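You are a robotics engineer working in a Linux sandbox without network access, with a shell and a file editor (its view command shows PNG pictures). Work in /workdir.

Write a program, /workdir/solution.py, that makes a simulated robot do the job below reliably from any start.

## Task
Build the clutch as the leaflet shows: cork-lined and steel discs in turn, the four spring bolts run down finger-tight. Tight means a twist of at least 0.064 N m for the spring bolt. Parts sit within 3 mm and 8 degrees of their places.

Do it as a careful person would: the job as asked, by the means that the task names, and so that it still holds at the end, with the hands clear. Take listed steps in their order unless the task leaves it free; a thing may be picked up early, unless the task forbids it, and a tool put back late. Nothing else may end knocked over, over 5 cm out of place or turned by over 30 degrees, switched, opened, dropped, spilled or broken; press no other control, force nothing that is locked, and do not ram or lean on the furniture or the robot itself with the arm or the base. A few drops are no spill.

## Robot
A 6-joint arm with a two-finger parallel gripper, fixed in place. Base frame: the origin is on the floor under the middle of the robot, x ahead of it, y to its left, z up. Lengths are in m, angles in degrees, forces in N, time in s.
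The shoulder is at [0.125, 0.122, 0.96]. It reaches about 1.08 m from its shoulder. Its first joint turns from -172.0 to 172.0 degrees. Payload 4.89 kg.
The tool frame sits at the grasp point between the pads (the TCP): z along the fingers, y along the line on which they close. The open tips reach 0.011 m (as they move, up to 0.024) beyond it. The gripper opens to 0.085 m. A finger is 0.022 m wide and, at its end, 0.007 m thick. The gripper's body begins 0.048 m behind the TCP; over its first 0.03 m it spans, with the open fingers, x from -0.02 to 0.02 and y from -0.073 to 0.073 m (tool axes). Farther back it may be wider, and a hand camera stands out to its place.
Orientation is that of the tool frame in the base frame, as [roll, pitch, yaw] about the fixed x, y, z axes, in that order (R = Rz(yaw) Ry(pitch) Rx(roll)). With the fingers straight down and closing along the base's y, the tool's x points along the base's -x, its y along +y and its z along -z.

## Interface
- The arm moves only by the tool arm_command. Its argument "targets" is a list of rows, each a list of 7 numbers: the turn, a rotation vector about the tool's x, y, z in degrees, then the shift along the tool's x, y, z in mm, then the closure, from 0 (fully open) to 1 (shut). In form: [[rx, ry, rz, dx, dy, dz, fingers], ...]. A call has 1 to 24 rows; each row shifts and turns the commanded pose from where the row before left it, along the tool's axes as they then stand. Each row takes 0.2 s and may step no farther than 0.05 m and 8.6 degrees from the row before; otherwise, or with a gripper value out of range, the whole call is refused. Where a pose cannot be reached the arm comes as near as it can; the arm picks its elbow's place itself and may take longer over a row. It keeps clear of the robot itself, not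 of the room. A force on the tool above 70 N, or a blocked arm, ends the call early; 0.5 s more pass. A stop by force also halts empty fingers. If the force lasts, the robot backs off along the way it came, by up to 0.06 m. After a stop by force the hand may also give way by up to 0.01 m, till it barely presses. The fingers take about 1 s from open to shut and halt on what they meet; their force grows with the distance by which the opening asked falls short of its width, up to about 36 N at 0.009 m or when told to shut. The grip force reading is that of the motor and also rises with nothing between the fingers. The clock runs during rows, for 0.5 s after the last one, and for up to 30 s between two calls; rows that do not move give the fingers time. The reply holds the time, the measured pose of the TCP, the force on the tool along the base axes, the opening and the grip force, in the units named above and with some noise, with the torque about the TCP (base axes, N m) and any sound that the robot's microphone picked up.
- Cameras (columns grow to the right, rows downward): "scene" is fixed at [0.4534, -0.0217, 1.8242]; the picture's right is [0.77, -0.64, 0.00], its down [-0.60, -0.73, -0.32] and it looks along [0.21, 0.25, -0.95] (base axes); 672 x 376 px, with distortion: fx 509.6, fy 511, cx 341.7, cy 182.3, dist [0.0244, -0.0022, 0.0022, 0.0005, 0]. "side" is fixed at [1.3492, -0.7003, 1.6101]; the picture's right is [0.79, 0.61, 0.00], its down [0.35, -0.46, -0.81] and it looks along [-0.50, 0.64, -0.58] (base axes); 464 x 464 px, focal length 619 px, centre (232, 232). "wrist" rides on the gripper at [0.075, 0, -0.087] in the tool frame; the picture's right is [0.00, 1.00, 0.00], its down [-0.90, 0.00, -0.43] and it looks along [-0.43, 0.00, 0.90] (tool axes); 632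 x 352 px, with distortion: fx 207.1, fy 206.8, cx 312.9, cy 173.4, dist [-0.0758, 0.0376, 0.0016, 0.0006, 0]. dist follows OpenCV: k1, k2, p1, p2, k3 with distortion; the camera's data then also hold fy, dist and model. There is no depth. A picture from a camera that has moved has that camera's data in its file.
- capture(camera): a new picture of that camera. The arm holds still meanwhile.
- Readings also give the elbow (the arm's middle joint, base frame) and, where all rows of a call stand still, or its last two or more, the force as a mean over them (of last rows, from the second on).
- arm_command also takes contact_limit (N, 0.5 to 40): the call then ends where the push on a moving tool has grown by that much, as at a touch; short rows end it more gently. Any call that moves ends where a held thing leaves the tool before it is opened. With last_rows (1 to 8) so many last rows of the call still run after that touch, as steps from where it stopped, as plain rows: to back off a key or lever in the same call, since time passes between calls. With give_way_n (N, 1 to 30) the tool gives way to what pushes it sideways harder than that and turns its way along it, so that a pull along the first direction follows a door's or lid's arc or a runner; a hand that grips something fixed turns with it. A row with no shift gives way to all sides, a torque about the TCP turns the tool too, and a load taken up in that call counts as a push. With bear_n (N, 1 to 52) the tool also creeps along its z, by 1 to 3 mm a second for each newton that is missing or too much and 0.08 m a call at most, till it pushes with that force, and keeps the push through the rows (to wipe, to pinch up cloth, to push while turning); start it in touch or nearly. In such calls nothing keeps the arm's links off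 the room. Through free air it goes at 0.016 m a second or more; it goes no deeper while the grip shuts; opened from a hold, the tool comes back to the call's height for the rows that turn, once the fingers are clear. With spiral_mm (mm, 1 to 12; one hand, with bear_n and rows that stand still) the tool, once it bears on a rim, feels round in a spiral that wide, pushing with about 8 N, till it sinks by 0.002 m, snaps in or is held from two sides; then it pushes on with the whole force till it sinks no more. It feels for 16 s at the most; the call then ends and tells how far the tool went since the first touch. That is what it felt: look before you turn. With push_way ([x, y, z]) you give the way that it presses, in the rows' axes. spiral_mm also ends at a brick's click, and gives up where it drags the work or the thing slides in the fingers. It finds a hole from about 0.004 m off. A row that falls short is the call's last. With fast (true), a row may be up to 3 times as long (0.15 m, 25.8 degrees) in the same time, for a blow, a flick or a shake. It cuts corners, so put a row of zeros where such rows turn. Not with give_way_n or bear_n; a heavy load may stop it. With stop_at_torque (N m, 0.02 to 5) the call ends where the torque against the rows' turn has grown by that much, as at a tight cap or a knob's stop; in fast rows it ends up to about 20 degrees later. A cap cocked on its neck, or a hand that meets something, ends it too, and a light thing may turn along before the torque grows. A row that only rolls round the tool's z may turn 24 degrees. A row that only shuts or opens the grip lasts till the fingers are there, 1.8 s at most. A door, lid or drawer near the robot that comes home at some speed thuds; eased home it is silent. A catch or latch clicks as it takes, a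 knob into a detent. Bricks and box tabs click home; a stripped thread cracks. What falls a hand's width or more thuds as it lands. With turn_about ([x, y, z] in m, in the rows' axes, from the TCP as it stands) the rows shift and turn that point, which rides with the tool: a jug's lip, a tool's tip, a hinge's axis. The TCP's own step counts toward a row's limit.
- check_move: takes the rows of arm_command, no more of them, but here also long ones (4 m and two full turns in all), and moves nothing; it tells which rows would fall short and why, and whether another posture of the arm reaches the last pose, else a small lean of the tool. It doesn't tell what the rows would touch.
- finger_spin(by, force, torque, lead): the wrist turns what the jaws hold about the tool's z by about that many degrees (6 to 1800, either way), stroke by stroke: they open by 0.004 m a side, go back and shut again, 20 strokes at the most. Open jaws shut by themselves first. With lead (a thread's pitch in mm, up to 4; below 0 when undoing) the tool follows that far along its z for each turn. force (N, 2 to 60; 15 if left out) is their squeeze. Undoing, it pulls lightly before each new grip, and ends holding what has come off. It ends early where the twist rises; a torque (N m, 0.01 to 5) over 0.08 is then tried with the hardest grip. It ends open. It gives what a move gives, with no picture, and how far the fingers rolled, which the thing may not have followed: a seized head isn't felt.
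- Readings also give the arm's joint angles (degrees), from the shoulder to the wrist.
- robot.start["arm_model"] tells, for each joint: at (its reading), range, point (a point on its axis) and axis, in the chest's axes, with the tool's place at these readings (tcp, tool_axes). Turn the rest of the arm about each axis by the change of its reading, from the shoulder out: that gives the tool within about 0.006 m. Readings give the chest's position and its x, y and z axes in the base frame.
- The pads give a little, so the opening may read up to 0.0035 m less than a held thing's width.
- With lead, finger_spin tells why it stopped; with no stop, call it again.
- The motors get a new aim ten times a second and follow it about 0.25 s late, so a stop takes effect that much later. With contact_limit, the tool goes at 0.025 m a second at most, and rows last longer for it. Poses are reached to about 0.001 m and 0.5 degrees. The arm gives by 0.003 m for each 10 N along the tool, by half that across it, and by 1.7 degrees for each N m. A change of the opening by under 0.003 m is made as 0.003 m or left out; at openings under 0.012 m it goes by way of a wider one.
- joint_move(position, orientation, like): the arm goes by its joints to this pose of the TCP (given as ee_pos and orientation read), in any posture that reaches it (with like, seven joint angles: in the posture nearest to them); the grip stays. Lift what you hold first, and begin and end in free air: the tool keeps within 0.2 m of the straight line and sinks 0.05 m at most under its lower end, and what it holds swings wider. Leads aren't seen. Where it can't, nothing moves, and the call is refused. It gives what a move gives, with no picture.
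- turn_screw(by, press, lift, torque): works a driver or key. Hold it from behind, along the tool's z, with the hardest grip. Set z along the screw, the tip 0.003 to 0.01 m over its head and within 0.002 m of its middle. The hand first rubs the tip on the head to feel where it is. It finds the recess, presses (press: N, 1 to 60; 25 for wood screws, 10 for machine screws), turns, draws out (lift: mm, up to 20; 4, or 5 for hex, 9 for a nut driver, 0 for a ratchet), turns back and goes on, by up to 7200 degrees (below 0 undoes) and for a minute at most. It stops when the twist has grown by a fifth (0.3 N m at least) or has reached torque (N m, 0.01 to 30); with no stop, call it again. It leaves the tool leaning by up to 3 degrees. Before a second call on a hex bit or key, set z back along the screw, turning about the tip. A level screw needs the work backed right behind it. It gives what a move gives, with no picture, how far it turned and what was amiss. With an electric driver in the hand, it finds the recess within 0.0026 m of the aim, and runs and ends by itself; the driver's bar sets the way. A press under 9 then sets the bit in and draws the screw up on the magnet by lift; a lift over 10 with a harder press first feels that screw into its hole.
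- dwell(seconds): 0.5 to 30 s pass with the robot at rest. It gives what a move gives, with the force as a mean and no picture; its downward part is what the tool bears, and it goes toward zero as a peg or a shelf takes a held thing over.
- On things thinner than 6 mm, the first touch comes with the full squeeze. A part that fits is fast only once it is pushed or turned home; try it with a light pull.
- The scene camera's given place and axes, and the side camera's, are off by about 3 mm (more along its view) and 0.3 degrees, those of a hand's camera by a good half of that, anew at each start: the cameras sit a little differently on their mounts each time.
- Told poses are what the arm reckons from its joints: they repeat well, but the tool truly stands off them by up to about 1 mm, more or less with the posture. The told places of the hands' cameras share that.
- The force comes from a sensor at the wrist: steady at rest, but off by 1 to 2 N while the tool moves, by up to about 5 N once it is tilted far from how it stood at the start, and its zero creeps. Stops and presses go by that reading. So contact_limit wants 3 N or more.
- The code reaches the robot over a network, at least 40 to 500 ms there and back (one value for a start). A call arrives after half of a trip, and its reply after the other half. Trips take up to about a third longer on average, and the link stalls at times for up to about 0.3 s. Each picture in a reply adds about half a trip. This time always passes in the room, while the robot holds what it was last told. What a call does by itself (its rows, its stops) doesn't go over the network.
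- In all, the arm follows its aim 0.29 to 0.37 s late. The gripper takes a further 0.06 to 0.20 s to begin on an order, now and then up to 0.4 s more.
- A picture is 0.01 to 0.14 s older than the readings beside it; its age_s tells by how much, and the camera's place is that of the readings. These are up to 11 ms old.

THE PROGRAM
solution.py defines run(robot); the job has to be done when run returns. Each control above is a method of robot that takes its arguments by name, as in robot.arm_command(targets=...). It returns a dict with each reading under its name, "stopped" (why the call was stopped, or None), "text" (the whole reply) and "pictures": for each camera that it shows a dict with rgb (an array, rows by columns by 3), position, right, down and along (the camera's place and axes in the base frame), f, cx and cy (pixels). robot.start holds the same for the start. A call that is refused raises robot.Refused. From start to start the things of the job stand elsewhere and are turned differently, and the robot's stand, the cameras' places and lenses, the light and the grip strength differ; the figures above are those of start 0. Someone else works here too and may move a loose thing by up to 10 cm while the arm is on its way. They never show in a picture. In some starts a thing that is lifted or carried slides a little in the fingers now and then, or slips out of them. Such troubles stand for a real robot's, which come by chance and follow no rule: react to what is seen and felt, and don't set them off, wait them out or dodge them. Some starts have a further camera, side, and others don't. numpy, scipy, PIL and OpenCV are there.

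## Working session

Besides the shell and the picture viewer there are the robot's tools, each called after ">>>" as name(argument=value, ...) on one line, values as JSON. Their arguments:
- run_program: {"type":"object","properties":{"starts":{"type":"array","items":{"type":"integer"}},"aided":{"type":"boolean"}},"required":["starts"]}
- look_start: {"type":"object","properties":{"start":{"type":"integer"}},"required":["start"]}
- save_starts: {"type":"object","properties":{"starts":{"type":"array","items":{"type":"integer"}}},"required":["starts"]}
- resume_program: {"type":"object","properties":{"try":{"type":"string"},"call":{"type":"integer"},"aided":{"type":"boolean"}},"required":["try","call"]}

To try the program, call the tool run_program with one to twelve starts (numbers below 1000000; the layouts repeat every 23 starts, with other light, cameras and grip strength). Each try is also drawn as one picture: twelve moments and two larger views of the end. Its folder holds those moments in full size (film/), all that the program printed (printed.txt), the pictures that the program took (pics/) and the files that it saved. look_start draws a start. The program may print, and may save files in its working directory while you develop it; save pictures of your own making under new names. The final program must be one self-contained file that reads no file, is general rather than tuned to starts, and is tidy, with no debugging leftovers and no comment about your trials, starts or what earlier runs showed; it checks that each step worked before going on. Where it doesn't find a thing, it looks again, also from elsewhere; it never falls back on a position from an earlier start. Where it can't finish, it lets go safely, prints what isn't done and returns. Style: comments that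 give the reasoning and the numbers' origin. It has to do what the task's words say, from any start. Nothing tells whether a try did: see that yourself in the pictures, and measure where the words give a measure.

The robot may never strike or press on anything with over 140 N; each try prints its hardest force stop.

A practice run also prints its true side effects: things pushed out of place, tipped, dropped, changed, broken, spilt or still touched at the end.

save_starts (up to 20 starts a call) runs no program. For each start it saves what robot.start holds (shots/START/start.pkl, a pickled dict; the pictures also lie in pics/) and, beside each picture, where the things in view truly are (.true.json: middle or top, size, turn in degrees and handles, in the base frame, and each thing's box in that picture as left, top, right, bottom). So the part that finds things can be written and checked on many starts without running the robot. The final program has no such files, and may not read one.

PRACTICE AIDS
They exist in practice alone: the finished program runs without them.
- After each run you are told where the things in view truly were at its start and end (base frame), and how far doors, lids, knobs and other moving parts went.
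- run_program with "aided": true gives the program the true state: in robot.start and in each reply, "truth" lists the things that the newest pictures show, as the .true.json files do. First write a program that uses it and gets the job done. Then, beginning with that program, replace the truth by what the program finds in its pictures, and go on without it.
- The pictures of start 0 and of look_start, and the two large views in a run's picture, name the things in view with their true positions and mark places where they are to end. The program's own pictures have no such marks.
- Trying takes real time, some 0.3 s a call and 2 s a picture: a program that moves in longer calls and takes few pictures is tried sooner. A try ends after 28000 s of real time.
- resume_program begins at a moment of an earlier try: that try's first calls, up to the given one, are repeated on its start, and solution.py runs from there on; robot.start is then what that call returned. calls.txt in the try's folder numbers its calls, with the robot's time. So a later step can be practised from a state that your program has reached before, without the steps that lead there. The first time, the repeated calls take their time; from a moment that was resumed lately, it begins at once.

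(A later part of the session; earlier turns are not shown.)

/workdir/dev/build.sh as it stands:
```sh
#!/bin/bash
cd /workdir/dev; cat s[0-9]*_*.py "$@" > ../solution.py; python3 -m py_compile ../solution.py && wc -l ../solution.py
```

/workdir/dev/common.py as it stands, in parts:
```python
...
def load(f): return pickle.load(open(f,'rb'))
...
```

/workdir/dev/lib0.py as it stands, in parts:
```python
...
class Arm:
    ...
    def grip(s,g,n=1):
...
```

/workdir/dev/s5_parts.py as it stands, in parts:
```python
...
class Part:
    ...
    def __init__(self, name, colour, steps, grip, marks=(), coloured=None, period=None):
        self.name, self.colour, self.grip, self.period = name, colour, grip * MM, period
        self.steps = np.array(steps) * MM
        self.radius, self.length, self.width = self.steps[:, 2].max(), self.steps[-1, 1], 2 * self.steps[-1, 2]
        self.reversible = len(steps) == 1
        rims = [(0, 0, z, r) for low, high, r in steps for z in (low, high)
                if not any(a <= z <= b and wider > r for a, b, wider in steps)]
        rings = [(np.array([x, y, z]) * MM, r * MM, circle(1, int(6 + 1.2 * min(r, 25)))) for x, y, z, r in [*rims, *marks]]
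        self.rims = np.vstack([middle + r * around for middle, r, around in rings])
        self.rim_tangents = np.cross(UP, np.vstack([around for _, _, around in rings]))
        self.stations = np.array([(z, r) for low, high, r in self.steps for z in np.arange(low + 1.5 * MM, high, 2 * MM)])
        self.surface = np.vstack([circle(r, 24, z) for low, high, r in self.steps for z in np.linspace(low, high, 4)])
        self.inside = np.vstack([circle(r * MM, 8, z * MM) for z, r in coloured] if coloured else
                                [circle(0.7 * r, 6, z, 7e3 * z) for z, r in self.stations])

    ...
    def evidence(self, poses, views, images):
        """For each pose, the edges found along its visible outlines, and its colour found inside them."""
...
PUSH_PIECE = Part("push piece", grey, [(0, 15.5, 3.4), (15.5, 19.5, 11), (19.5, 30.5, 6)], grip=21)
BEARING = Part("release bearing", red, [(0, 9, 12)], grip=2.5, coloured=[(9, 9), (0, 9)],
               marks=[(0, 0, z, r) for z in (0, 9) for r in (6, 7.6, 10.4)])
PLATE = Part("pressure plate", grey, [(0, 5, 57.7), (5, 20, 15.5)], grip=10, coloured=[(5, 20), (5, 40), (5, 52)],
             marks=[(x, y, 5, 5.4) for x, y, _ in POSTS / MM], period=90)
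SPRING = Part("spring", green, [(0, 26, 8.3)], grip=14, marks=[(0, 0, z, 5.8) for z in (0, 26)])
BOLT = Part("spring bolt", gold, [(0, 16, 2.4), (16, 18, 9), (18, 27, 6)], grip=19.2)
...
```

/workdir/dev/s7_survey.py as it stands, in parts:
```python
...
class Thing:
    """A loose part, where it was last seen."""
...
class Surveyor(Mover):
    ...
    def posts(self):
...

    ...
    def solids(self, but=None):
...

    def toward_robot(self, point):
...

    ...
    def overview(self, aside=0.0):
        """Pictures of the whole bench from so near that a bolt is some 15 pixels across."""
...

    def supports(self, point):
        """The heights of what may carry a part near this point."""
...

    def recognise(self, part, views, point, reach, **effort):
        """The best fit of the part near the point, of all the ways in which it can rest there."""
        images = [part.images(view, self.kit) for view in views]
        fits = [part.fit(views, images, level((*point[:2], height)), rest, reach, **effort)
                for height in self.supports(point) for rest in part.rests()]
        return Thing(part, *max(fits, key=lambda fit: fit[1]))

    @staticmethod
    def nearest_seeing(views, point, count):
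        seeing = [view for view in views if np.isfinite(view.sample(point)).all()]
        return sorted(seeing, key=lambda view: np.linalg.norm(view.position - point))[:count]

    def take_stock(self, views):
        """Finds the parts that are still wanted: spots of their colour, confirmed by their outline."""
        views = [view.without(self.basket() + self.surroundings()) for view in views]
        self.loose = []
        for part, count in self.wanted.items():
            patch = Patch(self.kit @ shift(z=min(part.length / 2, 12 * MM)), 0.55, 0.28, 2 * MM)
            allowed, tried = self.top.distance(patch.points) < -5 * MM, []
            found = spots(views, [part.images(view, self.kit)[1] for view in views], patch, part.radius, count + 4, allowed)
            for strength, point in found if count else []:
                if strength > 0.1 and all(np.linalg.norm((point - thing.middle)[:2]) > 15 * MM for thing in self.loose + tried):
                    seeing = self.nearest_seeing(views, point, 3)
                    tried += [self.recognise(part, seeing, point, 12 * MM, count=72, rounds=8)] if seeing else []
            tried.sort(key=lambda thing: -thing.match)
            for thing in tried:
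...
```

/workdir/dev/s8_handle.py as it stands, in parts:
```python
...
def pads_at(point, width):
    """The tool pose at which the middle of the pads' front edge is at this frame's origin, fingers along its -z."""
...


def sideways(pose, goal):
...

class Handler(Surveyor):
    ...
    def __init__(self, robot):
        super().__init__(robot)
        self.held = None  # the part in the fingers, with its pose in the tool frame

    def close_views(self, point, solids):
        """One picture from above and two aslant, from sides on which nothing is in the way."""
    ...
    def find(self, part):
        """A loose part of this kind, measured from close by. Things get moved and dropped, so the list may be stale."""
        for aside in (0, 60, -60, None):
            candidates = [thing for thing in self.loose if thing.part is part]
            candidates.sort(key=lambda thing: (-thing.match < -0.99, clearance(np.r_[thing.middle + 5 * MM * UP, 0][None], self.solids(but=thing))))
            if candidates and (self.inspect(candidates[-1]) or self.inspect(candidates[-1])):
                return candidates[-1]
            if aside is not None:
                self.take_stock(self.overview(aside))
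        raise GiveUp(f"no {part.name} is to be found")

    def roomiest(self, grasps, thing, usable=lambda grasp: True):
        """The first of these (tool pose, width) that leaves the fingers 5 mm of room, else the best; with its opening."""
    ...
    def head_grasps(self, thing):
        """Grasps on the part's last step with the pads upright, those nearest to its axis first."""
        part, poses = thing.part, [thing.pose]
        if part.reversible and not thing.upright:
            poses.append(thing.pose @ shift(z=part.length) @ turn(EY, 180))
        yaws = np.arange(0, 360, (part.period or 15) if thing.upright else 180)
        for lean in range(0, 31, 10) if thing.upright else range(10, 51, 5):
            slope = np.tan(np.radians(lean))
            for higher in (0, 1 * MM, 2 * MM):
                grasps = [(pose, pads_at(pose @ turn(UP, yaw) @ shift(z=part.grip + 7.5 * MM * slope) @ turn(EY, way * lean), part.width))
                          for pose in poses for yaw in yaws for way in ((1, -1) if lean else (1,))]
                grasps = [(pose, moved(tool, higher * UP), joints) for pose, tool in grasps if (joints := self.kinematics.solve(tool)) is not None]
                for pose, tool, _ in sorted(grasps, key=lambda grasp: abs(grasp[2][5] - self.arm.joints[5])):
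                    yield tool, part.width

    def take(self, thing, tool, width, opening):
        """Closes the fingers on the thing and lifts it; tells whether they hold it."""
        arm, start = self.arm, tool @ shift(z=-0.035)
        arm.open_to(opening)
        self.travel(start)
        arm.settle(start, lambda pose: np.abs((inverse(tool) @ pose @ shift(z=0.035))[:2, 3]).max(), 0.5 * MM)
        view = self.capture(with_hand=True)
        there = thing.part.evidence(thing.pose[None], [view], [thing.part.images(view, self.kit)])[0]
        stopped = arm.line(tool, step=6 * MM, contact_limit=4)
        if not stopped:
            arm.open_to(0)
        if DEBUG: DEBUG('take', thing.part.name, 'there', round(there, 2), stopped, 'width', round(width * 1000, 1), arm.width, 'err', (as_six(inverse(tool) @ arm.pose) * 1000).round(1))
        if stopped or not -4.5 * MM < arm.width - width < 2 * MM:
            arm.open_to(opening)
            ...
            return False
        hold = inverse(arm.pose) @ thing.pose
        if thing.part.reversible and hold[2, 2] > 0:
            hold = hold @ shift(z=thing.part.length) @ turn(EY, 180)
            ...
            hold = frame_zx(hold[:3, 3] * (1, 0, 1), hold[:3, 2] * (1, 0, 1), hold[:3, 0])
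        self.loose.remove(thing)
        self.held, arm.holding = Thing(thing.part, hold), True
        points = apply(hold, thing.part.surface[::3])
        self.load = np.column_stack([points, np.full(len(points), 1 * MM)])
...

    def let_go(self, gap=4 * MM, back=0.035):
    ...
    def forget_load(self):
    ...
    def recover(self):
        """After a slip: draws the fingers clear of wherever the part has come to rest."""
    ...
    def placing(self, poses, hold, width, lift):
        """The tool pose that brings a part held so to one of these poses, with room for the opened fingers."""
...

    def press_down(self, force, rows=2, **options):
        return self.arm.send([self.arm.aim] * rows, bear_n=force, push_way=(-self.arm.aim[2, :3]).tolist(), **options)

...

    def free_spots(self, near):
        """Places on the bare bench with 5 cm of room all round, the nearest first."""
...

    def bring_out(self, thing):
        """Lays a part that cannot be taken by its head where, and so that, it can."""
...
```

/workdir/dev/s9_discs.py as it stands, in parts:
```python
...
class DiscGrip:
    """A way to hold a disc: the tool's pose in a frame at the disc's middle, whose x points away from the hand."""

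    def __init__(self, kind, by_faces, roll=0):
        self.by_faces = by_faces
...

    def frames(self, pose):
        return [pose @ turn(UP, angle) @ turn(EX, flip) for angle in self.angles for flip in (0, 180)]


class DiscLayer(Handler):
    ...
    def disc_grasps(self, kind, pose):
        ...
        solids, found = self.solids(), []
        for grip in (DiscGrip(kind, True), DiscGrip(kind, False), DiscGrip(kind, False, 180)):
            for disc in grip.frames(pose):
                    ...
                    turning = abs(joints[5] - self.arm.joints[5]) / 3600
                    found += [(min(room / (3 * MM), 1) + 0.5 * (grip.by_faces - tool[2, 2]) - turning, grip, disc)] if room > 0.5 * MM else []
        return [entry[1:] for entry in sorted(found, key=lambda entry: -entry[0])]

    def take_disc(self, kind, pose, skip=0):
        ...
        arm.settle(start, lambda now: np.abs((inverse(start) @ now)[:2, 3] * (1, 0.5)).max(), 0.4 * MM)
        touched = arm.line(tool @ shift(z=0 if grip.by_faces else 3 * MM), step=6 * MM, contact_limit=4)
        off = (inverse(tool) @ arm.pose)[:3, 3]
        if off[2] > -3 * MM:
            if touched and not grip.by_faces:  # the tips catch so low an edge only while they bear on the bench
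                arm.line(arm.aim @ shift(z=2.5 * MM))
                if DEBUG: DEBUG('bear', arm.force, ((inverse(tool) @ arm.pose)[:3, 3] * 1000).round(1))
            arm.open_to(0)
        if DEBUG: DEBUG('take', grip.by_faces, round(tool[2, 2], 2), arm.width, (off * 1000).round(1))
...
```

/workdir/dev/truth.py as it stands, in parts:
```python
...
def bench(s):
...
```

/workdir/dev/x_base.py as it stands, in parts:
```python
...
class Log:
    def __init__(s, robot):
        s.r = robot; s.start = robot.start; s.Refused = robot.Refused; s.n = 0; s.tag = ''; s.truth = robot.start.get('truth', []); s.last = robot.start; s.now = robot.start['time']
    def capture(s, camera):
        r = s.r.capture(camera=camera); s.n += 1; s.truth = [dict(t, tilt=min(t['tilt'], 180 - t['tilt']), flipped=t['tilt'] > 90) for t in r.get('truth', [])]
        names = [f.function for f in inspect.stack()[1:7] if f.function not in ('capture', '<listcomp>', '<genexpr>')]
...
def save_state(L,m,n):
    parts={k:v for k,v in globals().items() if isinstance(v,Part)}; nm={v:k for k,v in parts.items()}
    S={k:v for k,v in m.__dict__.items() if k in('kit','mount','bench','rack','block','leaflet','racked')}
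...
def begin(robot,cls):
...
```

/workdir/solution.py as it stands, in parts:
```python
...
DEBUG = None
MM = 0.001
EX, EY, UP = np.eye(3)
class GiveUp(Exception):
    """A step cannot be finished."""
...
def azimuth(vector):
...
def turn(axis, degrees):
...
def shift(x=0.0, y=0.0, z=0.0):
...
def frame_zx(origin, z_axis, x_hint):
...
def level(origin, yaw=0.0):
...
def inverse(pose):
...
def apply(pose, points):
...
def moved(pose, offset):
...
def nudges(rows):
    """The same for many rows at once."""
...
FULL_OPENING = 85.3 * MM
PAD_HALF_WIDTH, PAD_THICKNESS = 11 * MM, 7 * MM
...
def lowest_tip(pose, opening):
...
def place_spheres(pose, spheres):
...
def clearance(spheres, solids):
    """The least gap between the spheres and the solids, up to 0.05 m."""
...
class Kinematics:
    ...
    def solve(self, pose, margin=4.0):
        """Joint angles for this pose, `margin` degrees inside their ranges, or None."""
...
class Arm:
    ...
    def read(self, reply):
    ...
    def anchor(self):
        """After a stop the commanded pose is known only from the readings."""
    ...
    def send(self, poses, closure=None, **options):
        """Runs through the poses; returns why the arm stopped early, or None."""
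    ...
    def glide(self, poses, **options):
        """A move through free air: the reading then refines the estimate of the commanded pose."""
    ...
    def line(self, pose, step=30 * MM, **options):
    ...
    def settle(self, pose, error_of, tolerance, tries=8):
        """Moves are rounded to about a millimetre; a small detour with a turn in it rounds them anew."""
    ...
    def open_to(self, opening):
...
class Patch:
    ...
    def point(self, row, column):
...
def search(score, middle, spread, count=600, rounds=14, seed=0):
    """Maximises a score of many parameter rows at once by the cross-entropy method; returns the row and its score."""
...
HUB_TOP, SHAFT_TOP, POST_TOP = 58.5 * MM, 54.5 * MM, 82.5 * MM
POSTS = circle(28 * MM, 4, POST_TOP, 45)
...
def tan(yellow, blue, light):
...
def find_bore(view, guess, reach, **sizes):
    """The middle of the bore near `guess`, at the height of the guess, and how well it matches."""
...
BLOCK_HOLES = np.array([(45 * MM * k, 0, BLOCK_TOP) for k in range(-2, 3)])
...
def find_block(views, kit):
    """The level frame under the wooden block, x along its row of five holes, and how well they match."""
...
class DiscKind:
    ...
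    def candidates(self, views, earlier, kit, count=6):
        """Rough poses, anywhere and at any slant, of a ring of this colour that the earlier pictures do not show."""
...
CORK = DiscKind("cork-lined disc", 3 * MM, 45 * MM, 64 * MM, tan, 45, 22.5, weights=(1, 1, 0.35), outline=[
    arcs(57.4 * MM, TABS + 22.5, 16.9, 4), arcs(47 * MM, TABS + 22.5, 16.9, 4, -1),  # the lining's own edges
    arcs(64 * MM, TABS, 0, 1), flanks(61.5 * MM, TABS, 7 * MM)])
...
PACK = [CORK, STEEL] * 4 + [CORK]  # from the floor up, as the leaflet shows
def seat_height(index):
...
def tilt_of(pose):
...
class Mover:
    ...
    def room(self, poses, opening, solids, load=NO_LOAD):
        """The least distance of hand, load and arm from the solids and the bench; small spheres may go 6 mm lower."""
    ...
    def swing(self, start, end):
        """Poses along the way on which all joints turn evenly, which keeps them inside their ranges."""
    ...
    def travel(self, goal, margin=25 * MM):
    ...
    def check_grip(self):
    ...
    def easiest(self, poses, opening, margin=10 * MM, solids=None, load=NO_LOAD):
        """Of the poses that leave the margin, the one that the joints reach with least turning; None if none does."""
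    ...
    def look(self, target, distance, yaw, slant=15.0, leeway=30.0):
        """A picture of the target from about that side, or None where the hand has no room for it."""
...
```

View /workdir/v/a.png

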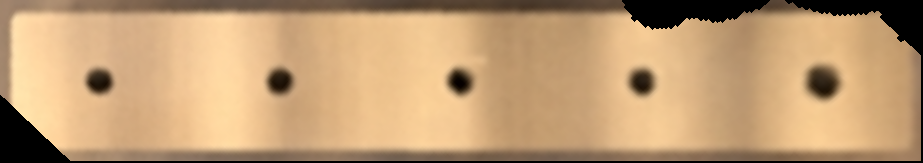

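```bash
cd /workdir/dev; python3 - <<'E'
s=open('s9_discs.py').read()
old=s[s.index("    def __init__(self, kind, by_faces, roll=0):"):s.index("    def frames(self, pose):")]
new='''    def __init__(self, kind, merit, roll=None, lean=0.0):
        self.by_faces, self.merit = roll is None, merit
        if self.by_faces:  # between two tabs, the tips reaching in to the lining's inner edge
            self.angles, self.width, self.opening = kind.plain, kind.thickness, 16 * MM
            self.tool = frame_zx((-69 * MM, 0, 0), EX, EY)
        else:  # across the ring at a tab or tooth; leaning, the pads reach down with a corner
            self.angles, self.width = np.arange(0, 360, kind.period), kind.reach - kind.inner + 0.5 * MM
            self.opening = self.width + 8 * MM
            tips = level((self.width / 2 - kind.reach, 0, -kind.thickness / 2), roll) @ turn(EY, -lean)
            self.tool = pads_at(tips, self.width) @ shift(x=PAD_HALF_WIDTH if lean else 0)

    @classmethod
    def all(cls, kind):
        """Upright pads, whose tips are rounded, ride up over the 2 mm edge of a steel disc."""
        leans = [(0.25, 48.0), (-0.2, 0.0)] if kind is CORK else [(0.25, 48.0)]
        return [cls(kind, 0.9)] + [cls(kind, merit, roll, lean) for merit, lean in leans for roll in (90, 270)]

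'''
s=s.replace(old,new)
s=s.replace("for grip in (DiscGrip(kind, True), DiscGrip(kind, False), DiscGrip(kind, False, 180)):","for grip in DiscGrip.all(kind):")
s=s.replace("0.5 * (grip.by_faces - tool[2, 2]) - turning","grip.merit - 0.5 * tool[2, 2] - turning")
s=s.replace("""            if touched and not grip.by_faces:  # the tips catch so low an edge only while they bear on the bench
                arm.line(arm.aim @ shift(z=2.5 * MM))
                if DEBUG: DEBUG('bear', arm.force, ((inverse(tool) @ arm.pose)[:3, 3] * 1000).round(1))
""","""            if touched and not grip.by_faces:  # the tips catch so low an edge only while they bear on its support
                arm.line(arm.aim @ shift(z=1.5 * MM))
""").replace("shift(z=0 if grip.by_faces else 3 * MM)","shift(z=0 if grip.by_faces else 4 * MM)").replace("if off[2] > -3 * MM:","if off[2] > -4 * MM:")
open('s9_discs.py','w').write(s)

s=open('s7_survey.py').read()
old=s[s.index("    def recognise(self"):s.index("    @staticmethod\n    def nearest_seeing")]
new='''    def recognise(self, part, views, point, reach, **effort):
        """The best fit of the part near the point, of all the ways in which it can rest there."""
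        images, rests = [part.images(view, self.kit) for view in views], part.rests()
        ways = [(level((*point[:2], height)), rest) for height in self.supports(point) for rest in rests]
        ways += [(level(hole - part.stem * UP), rests[0]) for hole in apply(self.block, BLOCK_HOLES)
                 if part.stem and np.linalg.norm((hole - point)[:2]) < reach]
        return Thing(part, *max((part.fit(views, images, *way, reach, **effort) for way in ways), key=lambda fit: fit[1]))

'''
s=s.replace(old,new)
open('s7_survey.py','w').write(s)
s=open('s5_parts.py').read()
s=s.replace("        self.reversible = len(steps) == 1\n","        self.reversible, self.stem = len(steps) == 1, self.steps[0, 1] if len(steps) == 3 else 0.0\n")
open('s5_parts.py','w').write(s)

s=open('s8_handle.py').read()
s=s.replace("""            candidates.sort(key=lambda thing: (-thing.match < -0.99, clearance(np.r_[thing.middle + 5 * MM * UP, 0][None], self.solids(but=thing))))
""","""            candidates.sort(key=lambda thing: (thing.match, 0) if thing.match >= 1 else
                            (0, clearance(np.r_[thing.middle + 5 * MM * UP, 0][None], self.solids(but=thing))))
""")
old=s[s.index("        for lean in range(0, 31, 10) if thing.upright"):s.index("    def take(self")]
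new='''        leans = range(0, 31, 10) if thing.upright else range(10, 51, 5)
        offsets = [(aside, 0, higher) for aside in (0, 6 * MM, -6 * MM) for higher in (0, 1 * MM, 2 * MM)]
        for lean, offset in itertools.product(leans, offsets if thing.upright else offsets[:3]):
            height = part.grip + 7.5 * MM * np.tan(np.radians(lean))
            tools = [moved(pads_at(pose @ turn(UP, yaw) @ shift(offset[0], 0, height) @ turn(EY, way * lean), part.width), offset[2] * UP)
                     for pose in poses for yaw in yaws for way in ((1, -1) if lean else (1,))]
            tools = [(tool, joints) for tool in tools if (joints := self.kinematics.solve(tool)) is not None]
            for tool, _ in sorted(tools, key=lambda entry: abs(entry[1][5] - self.arm.joints[5])):
                yield tool, part.width

'''
s=s.replace(old,new)
s=s.replace("""        stopped = arm.line(tool, step=6 * MM, contact_limit=4)
        if not stopped:""","""        stopped = there < 0.12 or arm.line(tool, step=6 * MM, contact_limit=4)  # someone may have moved it meanwhile
        if not stopped:""")
old=s[s.index("    def press_down(self"):s.index("    def free_spots(self")]
new='''    def measure_hold(self):
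        """Looks how the part sits in the fingers by now. It can have slid only in the plane of the pads."""
        view, part = self.capture(with_hand=True), self.held.part
        images = [part.images(view, self.kit)]

        def holds(rows):
            return nudges(np.insert(rows, [1, 2, 3], 0, axis=1)) @ self.held.pose

        def score(rows):
            return part.evidence(self.arm.pose @ holds(rows), [view], images)

        along = np.outer(np.arange(-2, 10.1, 0.25) * MM, (0, 1, 0))
        scores = score(along)
        if DEBUG:
            row, value = search(score, np.zeros(3), np.array([2 * MM, 4 * MM, 0.08]), count=120, rounds=8)
            DEBUG('hold', np.round([scores[8], scores.max(), along[np.argmax(scores), 1] / MM, value, *(row * (1000, 1000, 57))], 2)); self.note('hold')
        if scores.max() > scores[5:12].max() + 0.06:
            self.held.pose = holds(along)[np.argmax(scores)]

    def insert(self, seats, depth):
        """Lowers the held part to one of these poses, going `depth` into or over something; tells whether it got there."""
        arm = self.arm
        goal = self.placing(seats, self.held.pose, self.held.part.width, depth + 12 * MM)
        if goal is None:
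            return False
        seat = goal @ self.held.pose
        self.travel(moved(goal, (depth + 14 * MM) * UP), 12 * MM)
        for _ in range(2):
            self.measure_hold()
            hold = self.held.pose
            goal = seat @ inverse(hold)
            above = moved(goal, (depth + 6 * MM) * UP)
            arm.line(above, step=8 * MM)
            arm.settle(above, lambda pose: sideways(pose @ hold, seat), 0.3 * MM)
            self.check_grip()
            touched = arm.line(moved(goal, -5 * MM * UP), step=3 * MM, contact_limit=4)
            self.check_grip()
            if DEBUG: DEBUG('insert', self.held.part.name, bool(touched), (((arm.pose @ hold - seat)[:3, 3]) * 1000).round(1), arm.force); self.note('hold')
            if touched and (arm.pose - goal)[2, 3] > max(depth / 2, 2.5 * MM):  # it stands on a rim
                arm.send([arm.aim] * 2, bear_n=10, push_way=(-arm.aim[2, :3]).tolist(), spiral_mm=3)
                arm.anchor()
                self.check_grip()
                if DEBUG: DEBUG(' spiral', (((arm.pose @ hold - seat)[:3, 3]) * 1000).round(1), arm.force); self.note('hold')
            if touched and (arm.pose - goal)[2, 3] < max(depth / 2, 2.5 * MM):
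                return True
            arm.line(moved(above, 8 * MM * UP), step=8 * MM)
            self.check_grip()
        return False

'''
s=s.replace(old,new)
s=s.replace("""        self.loose.remove(thing)
        self.held, arm.holding""","""        self.loose.remove(thing)
        self.taken, self.held, arm.holding = thing, Thing(thing.part, hold), True
        XXX""").replace("\n        XXX = Thing(thing.part, hold), True","")
s=s.replace("        self.held = None  # the part in the fingers, with its pose in the tool frame\n","        self.held = None  # the part in the fingers, with its pose in the tool frame\n        self.taken = None  # where that part lay\n")
open('s8_handle.py','w').write(s)
E
cat > s9_zfit.py <<'E'


# ---------------------------------------------------------------- fitting the small parts
# Heights of the parts' lower ends once they are fitted, from the sizes of what they rest on.

PIECE_SEAT = SHAFT_TOP - PUSH_PIECE.stem
BEARING_SEAT = PIECE_SEAT + PUSH_PIECE.steps[1, 1]
PLATE_SEAT = seat_height(len(PACK) - 1) + CORK.thickness / 2
SPRING_SEAT = PLATE_SEAT + PLATE.steps[0, 1]
BOLT_START, BOLT_SEAT, BOLT_PITCH = POST_TOP - 2.5 * MM, POST_TOP - 8 * MM, 1 * MM  # its thread takes 2.5 mm in
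TWIST = 0.11  # N m: finger-tight, and well over the 0.064 asked for in spite of the sensor's noise


class Fitter(DiscLayer):
    """Fits the push piece, the bearing, the plate, the springs and the bolts."""

    @staticmethod
    def turned_every_way(pose, part):
        return [pose @ turn(UP, yaw) for yaw in range(0, 360, part.period or 15)]

    def stands(self, part, near):
        """Frames in which the part can stand: with its stem in a hole of the block, or on the bare bench."""
        if not part.stem:
            return [level(spot) for spot in self.free_spots(near)[:4]]
        holes = apply(self.block, BLOCK_HOLES[[2, 1, 3] if part is BOLT else [4, 0]])
        return [level(hole - part.stem * UP) for hole in holes]

    def confirm_stand(self, part, stand):
        """The stand as measured from above, or None if its hole is not there or not of the stem's size."""
        if not part.stem:
            return stand
        hole = apply(stand, (0, 0, part.stem))
        view = self.look(hole, 0.15, self.toward_robot(hole), 3, leeway=180)
        if view is None:
            return None
        fits = [find_bore(view, hole, 5 * MM, radius=radius, rim=8 * MM) for radius in (2.75 * MM, 3.75 * MM)]
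        (point, match), (_, other) = fits if part is BOLT else fits[::-1]
        if DEBUG: DEBUG('hole', np.round([match, other], 2))
        return level(point - part.stem * UP) if match > max(other, 0.8) else None

    def park(self, stand):
        """Stands the held part there and returns it; what will not stand there is laid on the bench."""
        part = self.held.part
        if stand is None or not self.insert(self.turned_every_way(stand, part), part.stem):
            self.put_down()
            return None
        self.let_go()
        self.loose.append(Thing(part, stand))
        return self.loose[-1]

    def put_down(self):
        """Sets whatever is held on the bare bench, as it hangs in the fingers."""
        arm, part, hold = self.arm, self.held.part, self.held.pose
        lowest = (place_spheres(arm.pose, self.load)[:, 2] - self.load[:, 3]).min()
        drop = min(lowest, lowest_tip(arm.pose, arm.width)) - self.bench
        middle = part.middle(arm.pose @ hold)
        for spot, higher in itertools.product(self.free_spots(middle)[:30], (0.012, 0.03)):
            above = moved(arm.pose, (spot - middle) * (1, 1, 0) + (higher - drop) * UP)
            if self.room([above], arm.width + 9 * MM, self.solids(), self.load) > 3 * MM and self.plan(arm.aim, above, 12 * MM):
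                self.travel(above, 12 * MM)
                break
        arm.line(moved(arm.aim, -0.035 * UP), step=3 * MM, contact_limit=4)
        self.loose.append(Thing(part, arm.pose @ hold))
        self.let_go()

    def stand_up(self, thing):
        """Stands a lying part up; returns it if it stands. One that cannot be taken by its head is laid out first."""
        part, tried = thing.part, False
        for stand in self.stands(part, thing.middle):
            seats = self.turned_every_way(stand, part)

            def usable(tool):
                return self.placing(seats, self.hold_of(thing, tool), part.width, part.stem + 12 * MM) is not None

            grasp = self.roomiest(self.head_grasps(thing), thing, usable)
            if grasp is not None:
                stand, tried = self.confirm_stand(part, stand), True
                if stand is not None:
                    return self.park(stand) if self.take(thing, *grasp) else None
        if tried:
            self.block = find_block(self.overview(), self.kit)[0]
        else:
            self.bring_out(thing)
        return None

    def sees_on(self, part, seat):
        """Whether two slanting pictures show the part on this seat."""
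        middle, front = part.middle(seat), azimuth(-self.kit[:3, 1])
        self.arm.open_to(FULL_OPENING)
        views = [view for side in (-45, 45) if (view := self.look(middle, 0.16, front + side, 30, leeway=45))]
        if not views:
            return False
        images = [part.images(view, self.kit) for view in views]
        pose, match = part.fit(views, images, level(seat[:3, 3], azimuth(seat[:3, 0])), np.eye(4), 2 * MM, 2.0, count=48, rounds=5)
        if DEBUG: DEBUG('sees', part.name, round(float(match), 2), round(sideways(pose, seat) * 1000, 1)); self.note(part)
        return match > 0.3 and sideways(pose, seat) < 2.5 * MM

    def bring_to(self, part, seat, depth):
        """Brings a part of this kind to its seat; tells whether the fingers now hold it there."""
        seats = self.turned_every_way(seat, part)
        thing = self.find(part)
        thing = thing if thing.upright else self.stand_up(thing)
        if thing is None:
            return False

        def usable(tool):
            return self.placing(seats, self.hold_of(thing, tool), part.width, depth + 12 * MM) is not None

        grasp = self.roomiest(self.head_grasps(thing), thing, usable)
        if grasp is None:
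            self.bring_out(thing)
        elif self.take(thing, *grasp):
            if self.insert(seats, depth):
                return True
            stands = (self.confirm_stand(part, stand) for stand in self.stands(part, thing.middle))
            self.park(next((stand for stand in stands if stand is not None), None))
        return False

    def fit(self, part, place, height, depth, finish=None):
        """Fits one part: sets it on at this height, going in by `depth`, and then has `finish` drive it home."""
        seat = self.kit @ shift(*place[:2], height)
        for _ in range(12):
            try:
                done = self.bring_to(part, seat, depth)
                if done:
                    self.let_go() if part is not BOLT else self.forget_load()
            except Lost:
                if DEBUG: DEBUG('LOST', self.arm.reply['time'], (apply(inverse(self.kit), self.arm.pose[:3, 3]) * 1000).round())
                over_seat = sideways(self.arm.pose @ self.held.pose, seat) < 5 * MM
                self.recover()
                self.loose.append(Thing(part, self.taken.pose))  # most often it drops back to where it was
                done = over_seat and self.sees_on(part, seat)
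                self.loose = self.loose[:-1] if done else self.loose
            home = (finish(seat) if finish else seat) if done else None
            if home is not None:
                self.fitted.append(Thing(part, home))
                self.wanted[part] -= 1
                if DEBUG: self.sees_on(part, home)
                return
        raise GiveUp(f"the {part.name} will not go into its place")

    def fingertips_over(self, point, opening):
        """Brings the fingertips 12 mm over a point of the clutch; returns the pose at which they would touch it."""
        tools = [pads_at(self.kit @ level(point, yaw), opening) for yaw in range(0, 360, 45)]
        tool = self.easiest(tools, opening, 4 * MM) or self.easiest(tools, opening, 0.0)
        return tool

    def press_bearing(self, seat):
        """The bearing is a push fit: two fingertips astride the pin press it home, the arm's give setting the force."""
        arm, opening = self.arm, 14 * MM
        tools = [pads_at(self.kit @ level((0, 0, BEARING_SEAT + BEARING.length), yaw), opening) for yaw in range(0, 360, 90)]
        home = self.easiest(tools, opening, 0.0, self.solids(but=self.basket) + self.posts()[:0])
        arm.open_to(opening)
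        above = moved(home, 18 * MM * UP)
        self.travel(above, 5 * MM)
        arm.settle(above, lambda pose: sideways(pose, home), 0.4 * MM)
        rest = arm.force[2]
        arm.line(moved(home, -3 * MM * UP), step=3 * MM, contact_limit=4)
        for _ in range(14):  # 2.5 mm more is some 7 N more
            short, force = (arm.pose - home)[2, 3], arm.force[2] - rest
            if force > (35 if short < 1.5 * MM else 55):
                break
            arm.send([moved(arm.aim, -2.5 * MM * UP)] * 2)
        if DEBUG: DEBUG('pressed', round(short * 1000, 1), round(force))
        arm.line(moved(above, 0.015 * UP), step=8 * MM)
        if short > 2.5 * MM:
            raise GiveUp("the release bearing will not go home")
        return self.kit @ shift(z=BEARING_SEAT) if short > -3 * MM else None

    def head_height(self, over):
        """Feels with the shut fingertips how far the bolt under this tool pose stands above its seat."""
        arm = self.arm
        tight = pads_at(level((*over[:2, 3], self.bench + BOLT_SEAT + BOLT.length), azimuth(over[:3, 0])), 0)
        arm.line(moved(tight, 16 * MM * UP), step=8 * MM)
        arm.open_to(0)
        arm.line(moved(tight, -5 * MM * UP), step=1.5 * MM, contact_limit=4)
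        proud = (arm.pose - tight)[2, 3]
        arm.line(moved(tight, 16 * MM * UP), step=8 * MM)
        return proud

    def run_down(self, seat):
        """Spins the bolt down till the twist rises, and feels whether its head is down as well."""
        arm, proud = self.arm, BOLT_START - BOLT_SEAT
        tight = seat @ shift(z=-proud)
        tools = [pads_at(pose @ shift(z=BOLT.grip + 0.5 * MM), BOLT.width) for pose in self.turned_every_way(tight, BOLT)]
        tool = self.easiest(tools, BOLT.width, 0.0)
        for _ in range(3):
            stops = 0
            for _ in range(6):
                if arm.width > BOLT.width + 3 * MM or arm.width < 5 * MM:
                    arm.open_to(BOLT.width + 8 * MM)
                    self.approach_head(moved(tool, proud * UP))
                reply = arm.read(self.robot.finger_spin(by=1800, torque=TWIST, lead=BOLT_PITCH / MM))
                arm.anchor()
                arm.closure = 1 - arm.width / FULL_OPENING
                proud = max(proud - BOLT_PITCH * reply["fingers rolled"] / 360, 0)
                stops += "twist" in (reply["stopped"] or "")
                if DEBUG: DEBUG(' spin', reply["fingers rolled"], round((arm.pose - tool)[2, 3] * 1000, 1), arm.width, reply["stopped"])
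                if stops == 2:  # a second try at the same twist shows that the first stop was no passing jerk
                    break
            arm.line(moved(arm.aim, 0.016 * UP), step=8 * MM)
            proud = self.head_height(tool)
            if DEBUG: DEBUG(' head', round(proud * 1000, 1))
            if proud < -3.5 * MM:
                return None
            if stops == 2 and proud < 2 * MM:
                return tight
        raise GiveUp("a spring bolt will not run down")

    def approach_head(self, tool):
        arm = self.arm
        above = moved(tool, (arm.aim - tool)[2, 3] * UP)
        arm.glide(self.swing(arm.aim, above))
        arm.line(tool, step=3 * MM, contact_limit=5)
E
cat > s9_zrun.py <<'E'


def steps(robot):
    """The leaflet's steps, each with its name."""
    plan = [(f"{kind.name} {index + 1} of the pack", robot.lay_disc, (index,)) for index, kind in enumerate(PACK)]
    plan += [("the push piece", robot.fit, (PUSH_PIECE, (0, 0), PIECE_SEAT, PUSH_PIECE.stem)),
             ("the release bearing", robot.fit, (BEARING, (0, 0), BEARING_SEAT + 7.5 * MM, 4 * MM, robot.press_bearing)),
             ("the pressure plate", robot.fit, (PLATE, (0, 0), PLATE_SEAT, POST_TOP - PLATE_SEAT))]
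    plan += [(f"spring {n + 1}", robot.fit, (SPRING, post, SPRING_SEAT, POST_TOP - SPRING_SEAT)) for n, post in enumerate(POSTS)]
    plan += [(f"spring bolt {n + 1}", robot.fit, (BOLT, POSTS[k], BOLT_START, 0, robot.run_down)) for n, k in enumerate((0, 2, 1, 3))]
    return plan
E
python3 - <<'E'
s=open('/workdir/dev/s9_zfit.py').read()
a=s.index("    def fingertips_over"); b=s.index("    def press_bearing")
s=s[:a]+s[b:]
s=s.replace("self.solids(but=self.basket) + self.posts()[:0])","self.solids(but=self.basket)[:1])")
open('/workdir/dev/s9_zfit.py','w').write(s)
s=open('/workdir/dev/s8_handle.py').read()
old=s[s.index("        hold = inverse(arm.pose) @ thing.pose\n"):s.index("        self.loose.remove(thing)\n")]
s=s.replace(old,"        hold = self.hold_of(thing, arm.pose)\n")
s=s.replace("    def take(self, thing",'''    @staticmethod
    def hold_of(thing, tool):
        """The part's pose in the tool frame once the pads have closed on it."""
        hold = inverse(tool) @ thing.pose
        if thing.part.reversible and hold[2, 2] > 0:
            hold = hold @ shift(z=thing.part.length) @ turn(EY, 180)
        if abs(hold[1, 2]) < 0.3:  # they centre it and turn its axis parallel to themselves
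            hold = frame_zx(hold[:3, 3] * (1, 0, 1), hold[:3, 2] * (1, 0, 1), hold[:3, 0])
        return hold

    def take(self, thing''')
open('/workdir/dev/s8_handle.py','w').write(s)
E
sed -i 's/BOLT_START, 0, robot.run_down/BOLT_START, 9 * MM, robot.run_down/' s9_zrun.py
cat > x_all.py <<'E'

class X(Fitter):
    def note(m,tag):
        L=m.robot
        if not L.truth: return
        K=inverse(m.kit)
        def show(t): return (apply(K,t['centre'])*1000).round(1),t['tilt'],round(t['yaw']-azimuth(m.kit[:3,0]))
        if tag=='hold':
            if L.at!=L.now: m.capture()
            P=m.arm.pose@m.held.pose; mid=m.held.part.middle(P); t=[t for t in L.truth if m.held.part.name in t['name']]
            if t:
                t=min(t,key=lambda t:np.linalg.norm(t['centre']-mid)); DEBUG('   T',(m.arm.pose[:3,:3].T@(t['centre']-mid)*1000).round(1),t['tilt'],'model tilt',round(tilt_of(P)))
        else:
            t=[t for t in L.truth if (tag.name if tag else m.kind.name) in t['name'] and np.hypot(*apply(K,t['centre'])[:2])<.06]
            if t: DEBUG('   T',*([*show(max(t,key=lambda t:t['centre'][2]))] if not tag else [show(x)[:2] for x in t]))
ONLY=None
def run(robot):
    global DEBUG
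    import traceback,time
    out=open('out.txt','w',buffering=1); DEBUG=lambda *a: print(*a,file=out)
    np.set_printoptions(suppress=True,precision=2)
    try:
        L,m,a,first=begin(robot,X)
        for n,(name,step,args) in enumerate(steps(m)):
            if n<first or (ONLY and n not in ONLY): continue
            save_state(L,m,n); L.tag=f's{n}'; DEBUG('==',n,name,L.n,round(L.now),round(time.process_time()))
            if n<9: m.kind=PACK[n]
            step(*args)
        m.look(apply(m.kit,(0,0,.08)),.17,azimuth(-m.kit[:3,1]),40); DEBUG('DONE',round(L.now),round(time.process_time()))
    except Exception as e: DEBUG('END',repr(e),'' if isinstance(e,GiveUp) else traceback.format_exc()[-900:])
E
sed -i "s/s.n += 1; s.truth/s.n += 1; s.at = s.now; s.truth/; s/s.now = robot.start\['time'\]/s.now = robot.start['time']; s.at = -1/" x_base.py
sed -i "s/if isinstance(v,Part)}; nm/if isinstance(v,(Part,DiscKind))}; nm/" x_base.py
./build.sh x_base.py x_all.py; python3 -m pyflakes ../solution.py 2>/dev/null | head; df -h /workdir | tail -1
```

```text
2044 ../solution.py
/dev/vda        252G  3.8G   78G   5% /
```

```bash
cd /workdir/dev; sed -i 's/max(depth \/ 2, 2.5 \* MM)/depth \/ 2/g' s8_handle.py; sed -i 's/BOLT_START, 9 \* MM, robot.run_down/BOLT_START, 3 * MM, robot.run_down/' s9_zrun.py; python3 - <<'E'
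s=open('/workdir/dev/s8_handle.py').read()
s=s.replace("if touched and (arm.pose - goal)[2, 3] < depth / 2:","if touched and (arm.pose - goal)[2, 3] < max(depth / 2, 1.5 * MM):").replace("if touched and (arm.pose - goal)[2, 3] > depth / 2:","if touched and (arm.pose - goal)[2, 3] > max(depth / 2, 1.5 * MM):")
open('/workdir/dev/s8_handle.py','w').write(s)
E
./build.sh x_base.py x_all.py
```

```text
2044 ../solution.py
```

>>> run_program(starts=[0,11,5,9], aided=true)

```text
start 0: the program ran to its end; ended at 113 s after 57 calls; force stops 0; side effects: cl disc0 is still touched; picture: runs/034_start0/film.png
truly, at the start (base frame, m): cork-lined disc middle [0.392, 0.463, 0.819], turned 45.0 degrees; steel disc middle [0.499, 0.357, 0.818], turned 135.0 degrees; cork-lined disc middle [0.414, 0.442, 0.819], turned 45.0 degrees; steel disc middle [0.52, 0.336, 0.818], turned 135.0 degrees; cork-lined disc middle [0.435, 0.421, 0.819], turned 45.0 degrees; steel disc middle [0.541, 0.315, 0.818], turned 135.0 degrees; cork-lined disc middle [0.456, 0.4, 0.819], turned 45.0 degrees; steel disc middle [0.562, 0.294, 0.818], turned -45.0 degrees; cork-lined disc middle [0.477, 0.378, 0.819], turned 45.0 degrees; push piece middle [0.927, -0.165, 0.765], turned 24.0 degrees; release bearing middle [0.869, -0.216, 0.754], turned 91.0 degrees; pressure plate middle [0.851, 0.079, 0.76], turned -44.0 degrees; clutch spring middle [0.921, 0.137, 0.763], turned 102.0 degrees; clutch spring middle [0.887, -0.118, 0.763], turned -145.0 degrees; clutch spring middle [0.518, 0.161, 0.763], turned 2.0 degrees; clutch spring middle [0.983, -0.128, 0.763], turned -7.0 degrees
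truly, at the end (base frame, m): cork-lined disc middle [0.393, 0.463, 0.864], turned 46.0 degrees; steel disc middle [0.499, 0.357, 0.818], turned 135.0 degrees; cork-lined disc middle [0.414, 0.442, 0.819], turned 45.0 degrees; steel disc middle [0.52, 0.336, 0.818], turned 135.0 degrees; cork-lined disc middle [0.435, 0.421, 0.819], turned 45.0 degrees; steel disc middle [0.541, 0.315, 0.818], turned 135.0 degrees; cork-lined disc middle [0.456, 0.4, 0.819], turned 45.0 degrees; steel disc middle [0.562, 0.294, 0.818], turned -45.0 degrees; cork-lined disc middle [0.477, 0.378, 0.819], turned 45.0 degrees; push piece middle [0.927, -0.165, 0.765], turned 24.0 degrees; release bearing middle [0.869, -0.216, 0.754], turned 91.0 degrees; pressure plate middle [0.851, 0.079, 0.76], turned -44.0 degrees; clutch spring middle [0.921, 0.137, 0.763], turned 102.0 degrees; clutch spring middle [0.887, -0.118, 0.763], turned -145.0 degrees; clutch spring middle [0.518, 0.161, 0.763], turned 2.0 degrees; clutch spring middle [0.983, -0.128, 0.763], turned -7.0 degrees

start 11: the program ran to its end; ended at 127 s after 59 calls; force stops 0; side effects: cl disc0 is still touched; picture: runs/034_start11/film.png
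truly, at the start (base frame, m): cork-lined disc middle [0.357, 0.499, 0.819], turned 45.0 degrees; steel disc middle [0.463, 0.392, 0.818], turned 135.0 degrees; cork-lined disc middle [0.378, 0.477, 0.819], turned 45.0 degrees; steel disc middle [0.484, 0.371, 0.818], turned 135.0 degrees; cork-lined disc middle [0.4, 0.456, 0.819], turned 45.0 degrees; steel disc middle [0.506, 0.35, 0.818], turned 135.0 degrees; cork-lined disc middle [0.421, 0.435, 0.819], turned 45.0 degrees; steel disc middle [0.527, 0.329, 0.818], turned -45.0 degrees; cork-lined disc middle [0.442, 0.414, 0.819], turned 45.0 degrees; push piece middle [0.737, 0.286, 0.76], turned 159.0 degrees; release bearing middle [0.926, -0.094, 0.754], turned 51.0 degrees; pressure plate middle [0.821, 0.164, 0.76], turned -124.0 degrees; clutch spring middle [0.881, 0.054, 0.763], turned 141.0 degrees; clutch spring middle [1.045, 0.034, 0.763], turned -71.0 degrees; clutch spring middle [0.793, 0.029, 0.763], turned -129.0 degrees; clutch spring middle [0.839, 0.005, 0.763], turned 9.0 degrees
truly, at the end (base frame, m): cork-lined disc middle [0.356, 0.499, 0.819], turned 41.0 degrees; steel disc middle [0.463, 0.392, 0.818], turned 135.0 degrees; cork-lined disc middle [0.378, 0.477, 0.819], turned 45.0 degrees; steel disc middle [0.484, 0.371, 0.818], turned 135.0 degrees; cork-lined disc middle [0.4, 0.456, 0.819], turned 45.0 degrees; steel disc middle [0.506, 0.35, 0.818], turned 135.0 degrees; cork-lined disc middle [0.421, 0.435, 0.819], turned 45.0 degrees; steel disc middle [0.527, 0.329, 0.818], turned -45.0 degrees; cork-lined disc middle [0.442, 0.414, 0.819], turned 45.0 degrees; push piece middle [0.737, 0.286, 0.76], turned 159.0 degrees; release bearing middle [0.926, -0.094, 0.754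], turned 51.0 degrees; pressure plate middle [0.821, 0.164, 0.76], turned -124.0 degrees; clutch spring middle [0.881, 0.054, 0.763], turned 141.0 degrees; clutch spring middle [1.045, 0.034, 0.763], turned -71.0 degrees; clutch spring middle [0.793, 0.029, 0.763], turned -129.0 degrees; clutch spring middle [0.839, 0.005, 0.763], turned 9.0 degrees

start 5: the program ran to its end; ended at 201 s after 91 calls; force stops 0; side effects: cl disc7 is still touched; picture: runs/034_start5/film.png
truly, at the start (base frame, m): cork-lined disc middle [0.392, 0.605, 0.819], turned 45.0 degrees; steel disc middle [0.499, 0.498, 0.818], turned 135.0 degrees; cork-lined disc middle [0.414, 0.583, 0.819], turned 45.0 degrees; steel disc middle [0.52, 0.477, 0.818], turned 135.0 degrees; cork-lined disc middle [0.435, 0.562, 0.819], turned 45.0 degrees; steel disc middle [0.541, 0.456, 0.818], turned 135.0 degrees; cork-lined disc middle [0.456, 0.541, 0.819], turned 45.0 degrees; steel disc middle [0.562, 0.435, 0.818], turned -45.0 degrees; cork-lined disc middle [0.477, 0.52, 0.819], turned 45.0 degrees; push piece middle [0.865, 0.275, 0.765], turned -136.0 degrees; release bearing middle [0.73, 0.451, 0.754], turned -164.0 degrees; pressure plate middle [0.824, 0.174, 0.76], turned 135.0 degrees; clutch spring middle [0.864, -0.062, 0.763], turned -16.0 degrees; clutch spring middle [0.581, 0.237, 0.763], turned 117.0 degrees; clutch spring middle [1.048, 0.172, 0.763], turned 56.0 degrees; clutch spring middle [0.664, 0.16, 0.763], turned 75.0 degrees
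truly, at the end (base frame, m): cork-lined disc middle [0.683, 0.343, 0.786], turned 90.0 degrees; steel disc middle [0.499, 0.498, 0.818], turned 135.0 degrees; cork-lined disc middle [0.414, 0.583, 0.819], turned 45.0 degrees; steel disc middle [0.52, 0.477, 0.818], turned 135.0 degrees; cork-lined disc middle [0.435, 0.562, 0.819], turned 45.0 degrees; steel disc middle [0.541, 0.456, 0.818], turned 135.0 degrees; cork-lined disc middle [0.456, 0.541, 0.819], turned 45.0 degrees; steel disc middle [0.563, 0.434, 0.818], turned 136.0 degrees; cork-lined disc middle [0.477, 0.52, 0.819], turned 45.0 degrees; push piece middle [0.865, 0.275, 0.765], turned -136.0 degrees; release bearing middle [0.73, 0.451, 0.754], turned -164.0 degrees; pressure plate middle [0.824, 0.174, 0.76], turned 135.0 degrees; clutch spring middle [0.864, -0.062, 0.763], turned -16.0 degrees; clutch spring middle [0.581, 0.237, 0.763], turned 117.0 degrees; clutch spring middle [1.048, 0.172, 0.763], turned 56.0 degrees; clutch spring middle [0.664, 0.16, 0.763], turned 75.0 degrees

start 9: the program ran to its end; ended at 115 s after 59 calls; force stops 0; side effects: cl disc0 is still touched; picture: runs/034_start9/film.png
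truly, at the start (base frame, m): cork-lined disc middle [0.357, 0.569, 0.819], turned 45.0 degrees; steel disc middle [0.463, 0.463, 0.818], turned 135.0 degrees; cork-lined disc middle [0.378, 0.548, 0.819], turned 45.0 degrees; steel disc middle [0.484, 0.442, 0.818], turned 135.0 degrees; cork-lined disc middle [0.4, 0.527, 0.819], turned 45.0 degrees; steel disc middle [0.506, 0.421, 0.818], turned 135.0 degrees; cork-lined disc middle [0.421, 0.506, 0.819], turned 45.0 degrees; steel disc middle [0.527, 0.4, 0.818], turned -45.0 degrees; cork-lined disc middle [0.442, 0.484, 0.819], turned 45.0 degrees; push piece middle [0.661, 0.101, 0.765], turned -119.0 degrees; release bearing middle [0.739, 0.123, 0.754], turned 23.0 degrees; pressure plate middle [0.827, 0.184, 0.76], turned -45.0 degrees; clutch spring middle [0.74, 0.393, 0.763], turned 157.0 degrees; clutch spring middle [0.691, 0.148, 0.763], turned -175.0 degrees; clutch spring middle [0.791, 0.377, 0.763], turned 167.0 degrees; clutch spring middle [1.042, 0.133, 0.763], turned 99.0 degrees
truly, at the end (base frame, m): cork-lined disc middle [0.357, 0.569, 0.864], turned 46.0 degrees; steel disc middle [0.463, 0.463, 0.818], turned 135.0 degrees; cork-lined disc middle [0.378, 0.548, 0.819], turned 45.0 degrees; steel disc middle [0.484, 0.442, 0.818], turned 135.0 degrees; cork-lined disc middle [0.4, 0.527, 0.819], turned 45.0 degrees; steel disc middle [0.506, 0.421, 0.818], turned 135.0 degrees; cork-lined disc middle [0.421, 0.506, 0.819], turned 45.0 degrees; steel disc middle [0.527, 0.4, 0.818], turned -45.0 degrees; cork-lined disc middle [0.442, 0.484, 0.819], turned 45.0 degrees; push piece middle [0.661, 0.101, 0.765], turned -119.0 degrees; release bearing middle [0.739, 0.123, 0.754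], turned 23.0 degrees; pressure plate middle [0.827, 0.184, 0.76], turned -45.0 degrees; clutch spring middle [0.74, 0.393, 0.763], turned 157.0 degrees; clutch spring middle [0.691, 0.148, 0.763], turned -175.0 degrees; clutch spring middle [0.791, 0.377, 0.763], turned 167.0 degrees; clutch spring middle [1.042, 0.133, 0.763], turned 99.0 degrees
```

```bash
cd /workdir/runs; for d in 034*; do echo "## $d"; grep -E "^(==|END|DONE|LOST)" $d/out.txt | tail -3 | cut -c1-200; tail -8 $d/out.txt | cut -c1-160; done
```

```text
## 034_start0
== 0 cork-lined disc 1 of the pack 24 77 29
END GiveUp('the hand has no room to lay a cork-lined disc in') 
release bearing [(0.54, 426, -164, 4, 0), (0.47, 427, -163, 4, 0)]
spring [(0.59, 445, -22, 13, 0), (0.59, 444, -22, 13, 0), (0.58, 215, 122, 13, 0), (0.57, 215, 122, 13, 0), (0.52, -89, -144, 13, 0), (0.4, 370, -83, 13, 0)]
spring bolt [(0.46, 309, 144, 7, 68), (0.45, 310, 144, 7, 68), (0.44, 192, -80, 10, 108), (0.44, 75, -151, 10, 108), (0.38, 188, -76, 14, 180), (0.37, 275, 214,
push piece [(0.59, 432, -87, 15, 0), (0.19, -85, -75, 10, 64), (0.16, 87, 12, 10, 64), (0.13, -89, 67, 10, 64), (0.13, -88, 0, 10, 64)]
== 0 cork-lined disc 1 of the pack 24 77 29
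rack -4 0.35 [ 0.4  0.9 -0.8  0.2 -0.1 -0.2]
take True -1.0 0.0032 [ 0.1  0.2 -0.3]
END GiveUp('the hand has no room to lay a cork-lined disc in') 
## 034_start11
== 0 cork-lined disc 1 of the pack 25 90 29
END GiveUp('the hand has no room to lay a cork-lined disc in') 
release bearing [(0.51, 432, -37, 4, 0), (0.51, 432, -37, 4, 0)]
spring [(0.64, 295, 35, 13, 0), (0.62, 426, 138, 13, 0), (0.61, 250, -43, 13, 0), (0.61, 250, -43, 13, 0), (0.57, 300, -28, 13, 0), (0.57, 300, -28, 13, 0), (0.
spring bolt [(0.51, 438, -101, 10, 108), (0.48, 416, 93, 7, 68), (0.44, 280, 93, 10, 108), (0.43, 411, 91, 14, 180), (0.36, 159, -126, 10, 108)]
push piece [(0.52, 29, 98, 10, 64), (0.13, 85, 74, 10, 64), (0.1, -81, 76, 12, 114), (0.09, -23, -78, 10, 64), (-0.06, 285, 230, 10, 64)]
== 0 cork-lined disc 1 of the pack 25 90 29
rack -4 0.32 [ 0.4  0.4  1.3  0.2 -0.1 -0.3]
take True -1.0 0.0032 [ 0.  -0.1 -0.1]
END GiveUp('the hand has no room to lay a cork-lined disc in') 
## 034_start5
== 0 cork-lined disc 1 of the pack 24 86 27
== 1 steel disc 2 of the pack 29 178 31
END GiveUp('the arm finds no free way to a pose that it needs') 
press -22 2.4
  ring [0.34 0.25 0.25 0.58]
see True [ 0.5 -0.1 36. ] 0 -180
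   T [-0.   0.3 35.6] 0 135
== 1 steel disc 2 of the pack 29 178 31
rack 4 0.3 [-0.1 -1.8  1.  -0.1 -0.6 -0.4]
take True -1.0 0.002 [-0.2 -0.2 -0. ]
END GiveUp('the arm finds no free way to a pose that it needs') 
## 034_start9
== 0 cork-lined disc 1 of the pack 25 80 29
END GiveUp('the hand has no room to lay a cork-lined disc in') 
release bearing [(0.48, 196, -66, 4, 0)]
spring [(0.59, 6, 126, 13, 0), (0.59, 6, 126, 13, 0), (0.57, 403, 155, 13, 0), (0.57, 403, 155, 13, 0), (0.54, 144, -83, 13, 0), (0.54, 144, -83, 13, 0), (0.3, 
spring bolt [(0.48, 436, -12, 10, 108), (0.37, 437, -108, 10, 108), (0.37, 286, 195, 7, 68), (0.36, 279, 197, 10, 108), (0.34, 318, 90, 10, 108), (0.11, 330, -1
push piece [(0.51, 155, -137, 15, 0), (0.19, -87, 3, 10, 64), (0.19, -21, -84, 12, 114), (0.19, 82, 55, 10, 64), (0.18, 87, 10, 10, 64)]
== 0 cork-lined disc 1 of the pack 25 80 29
rack -4 0.3 [ 1.3  1.9 -1.3  0.1 -0.1  0.4]
take True -1.0 0.0032 [-0.8  0.1 -0. ]
END GiveUp('the hand has no room to lay a cork-lined disc in') 
```

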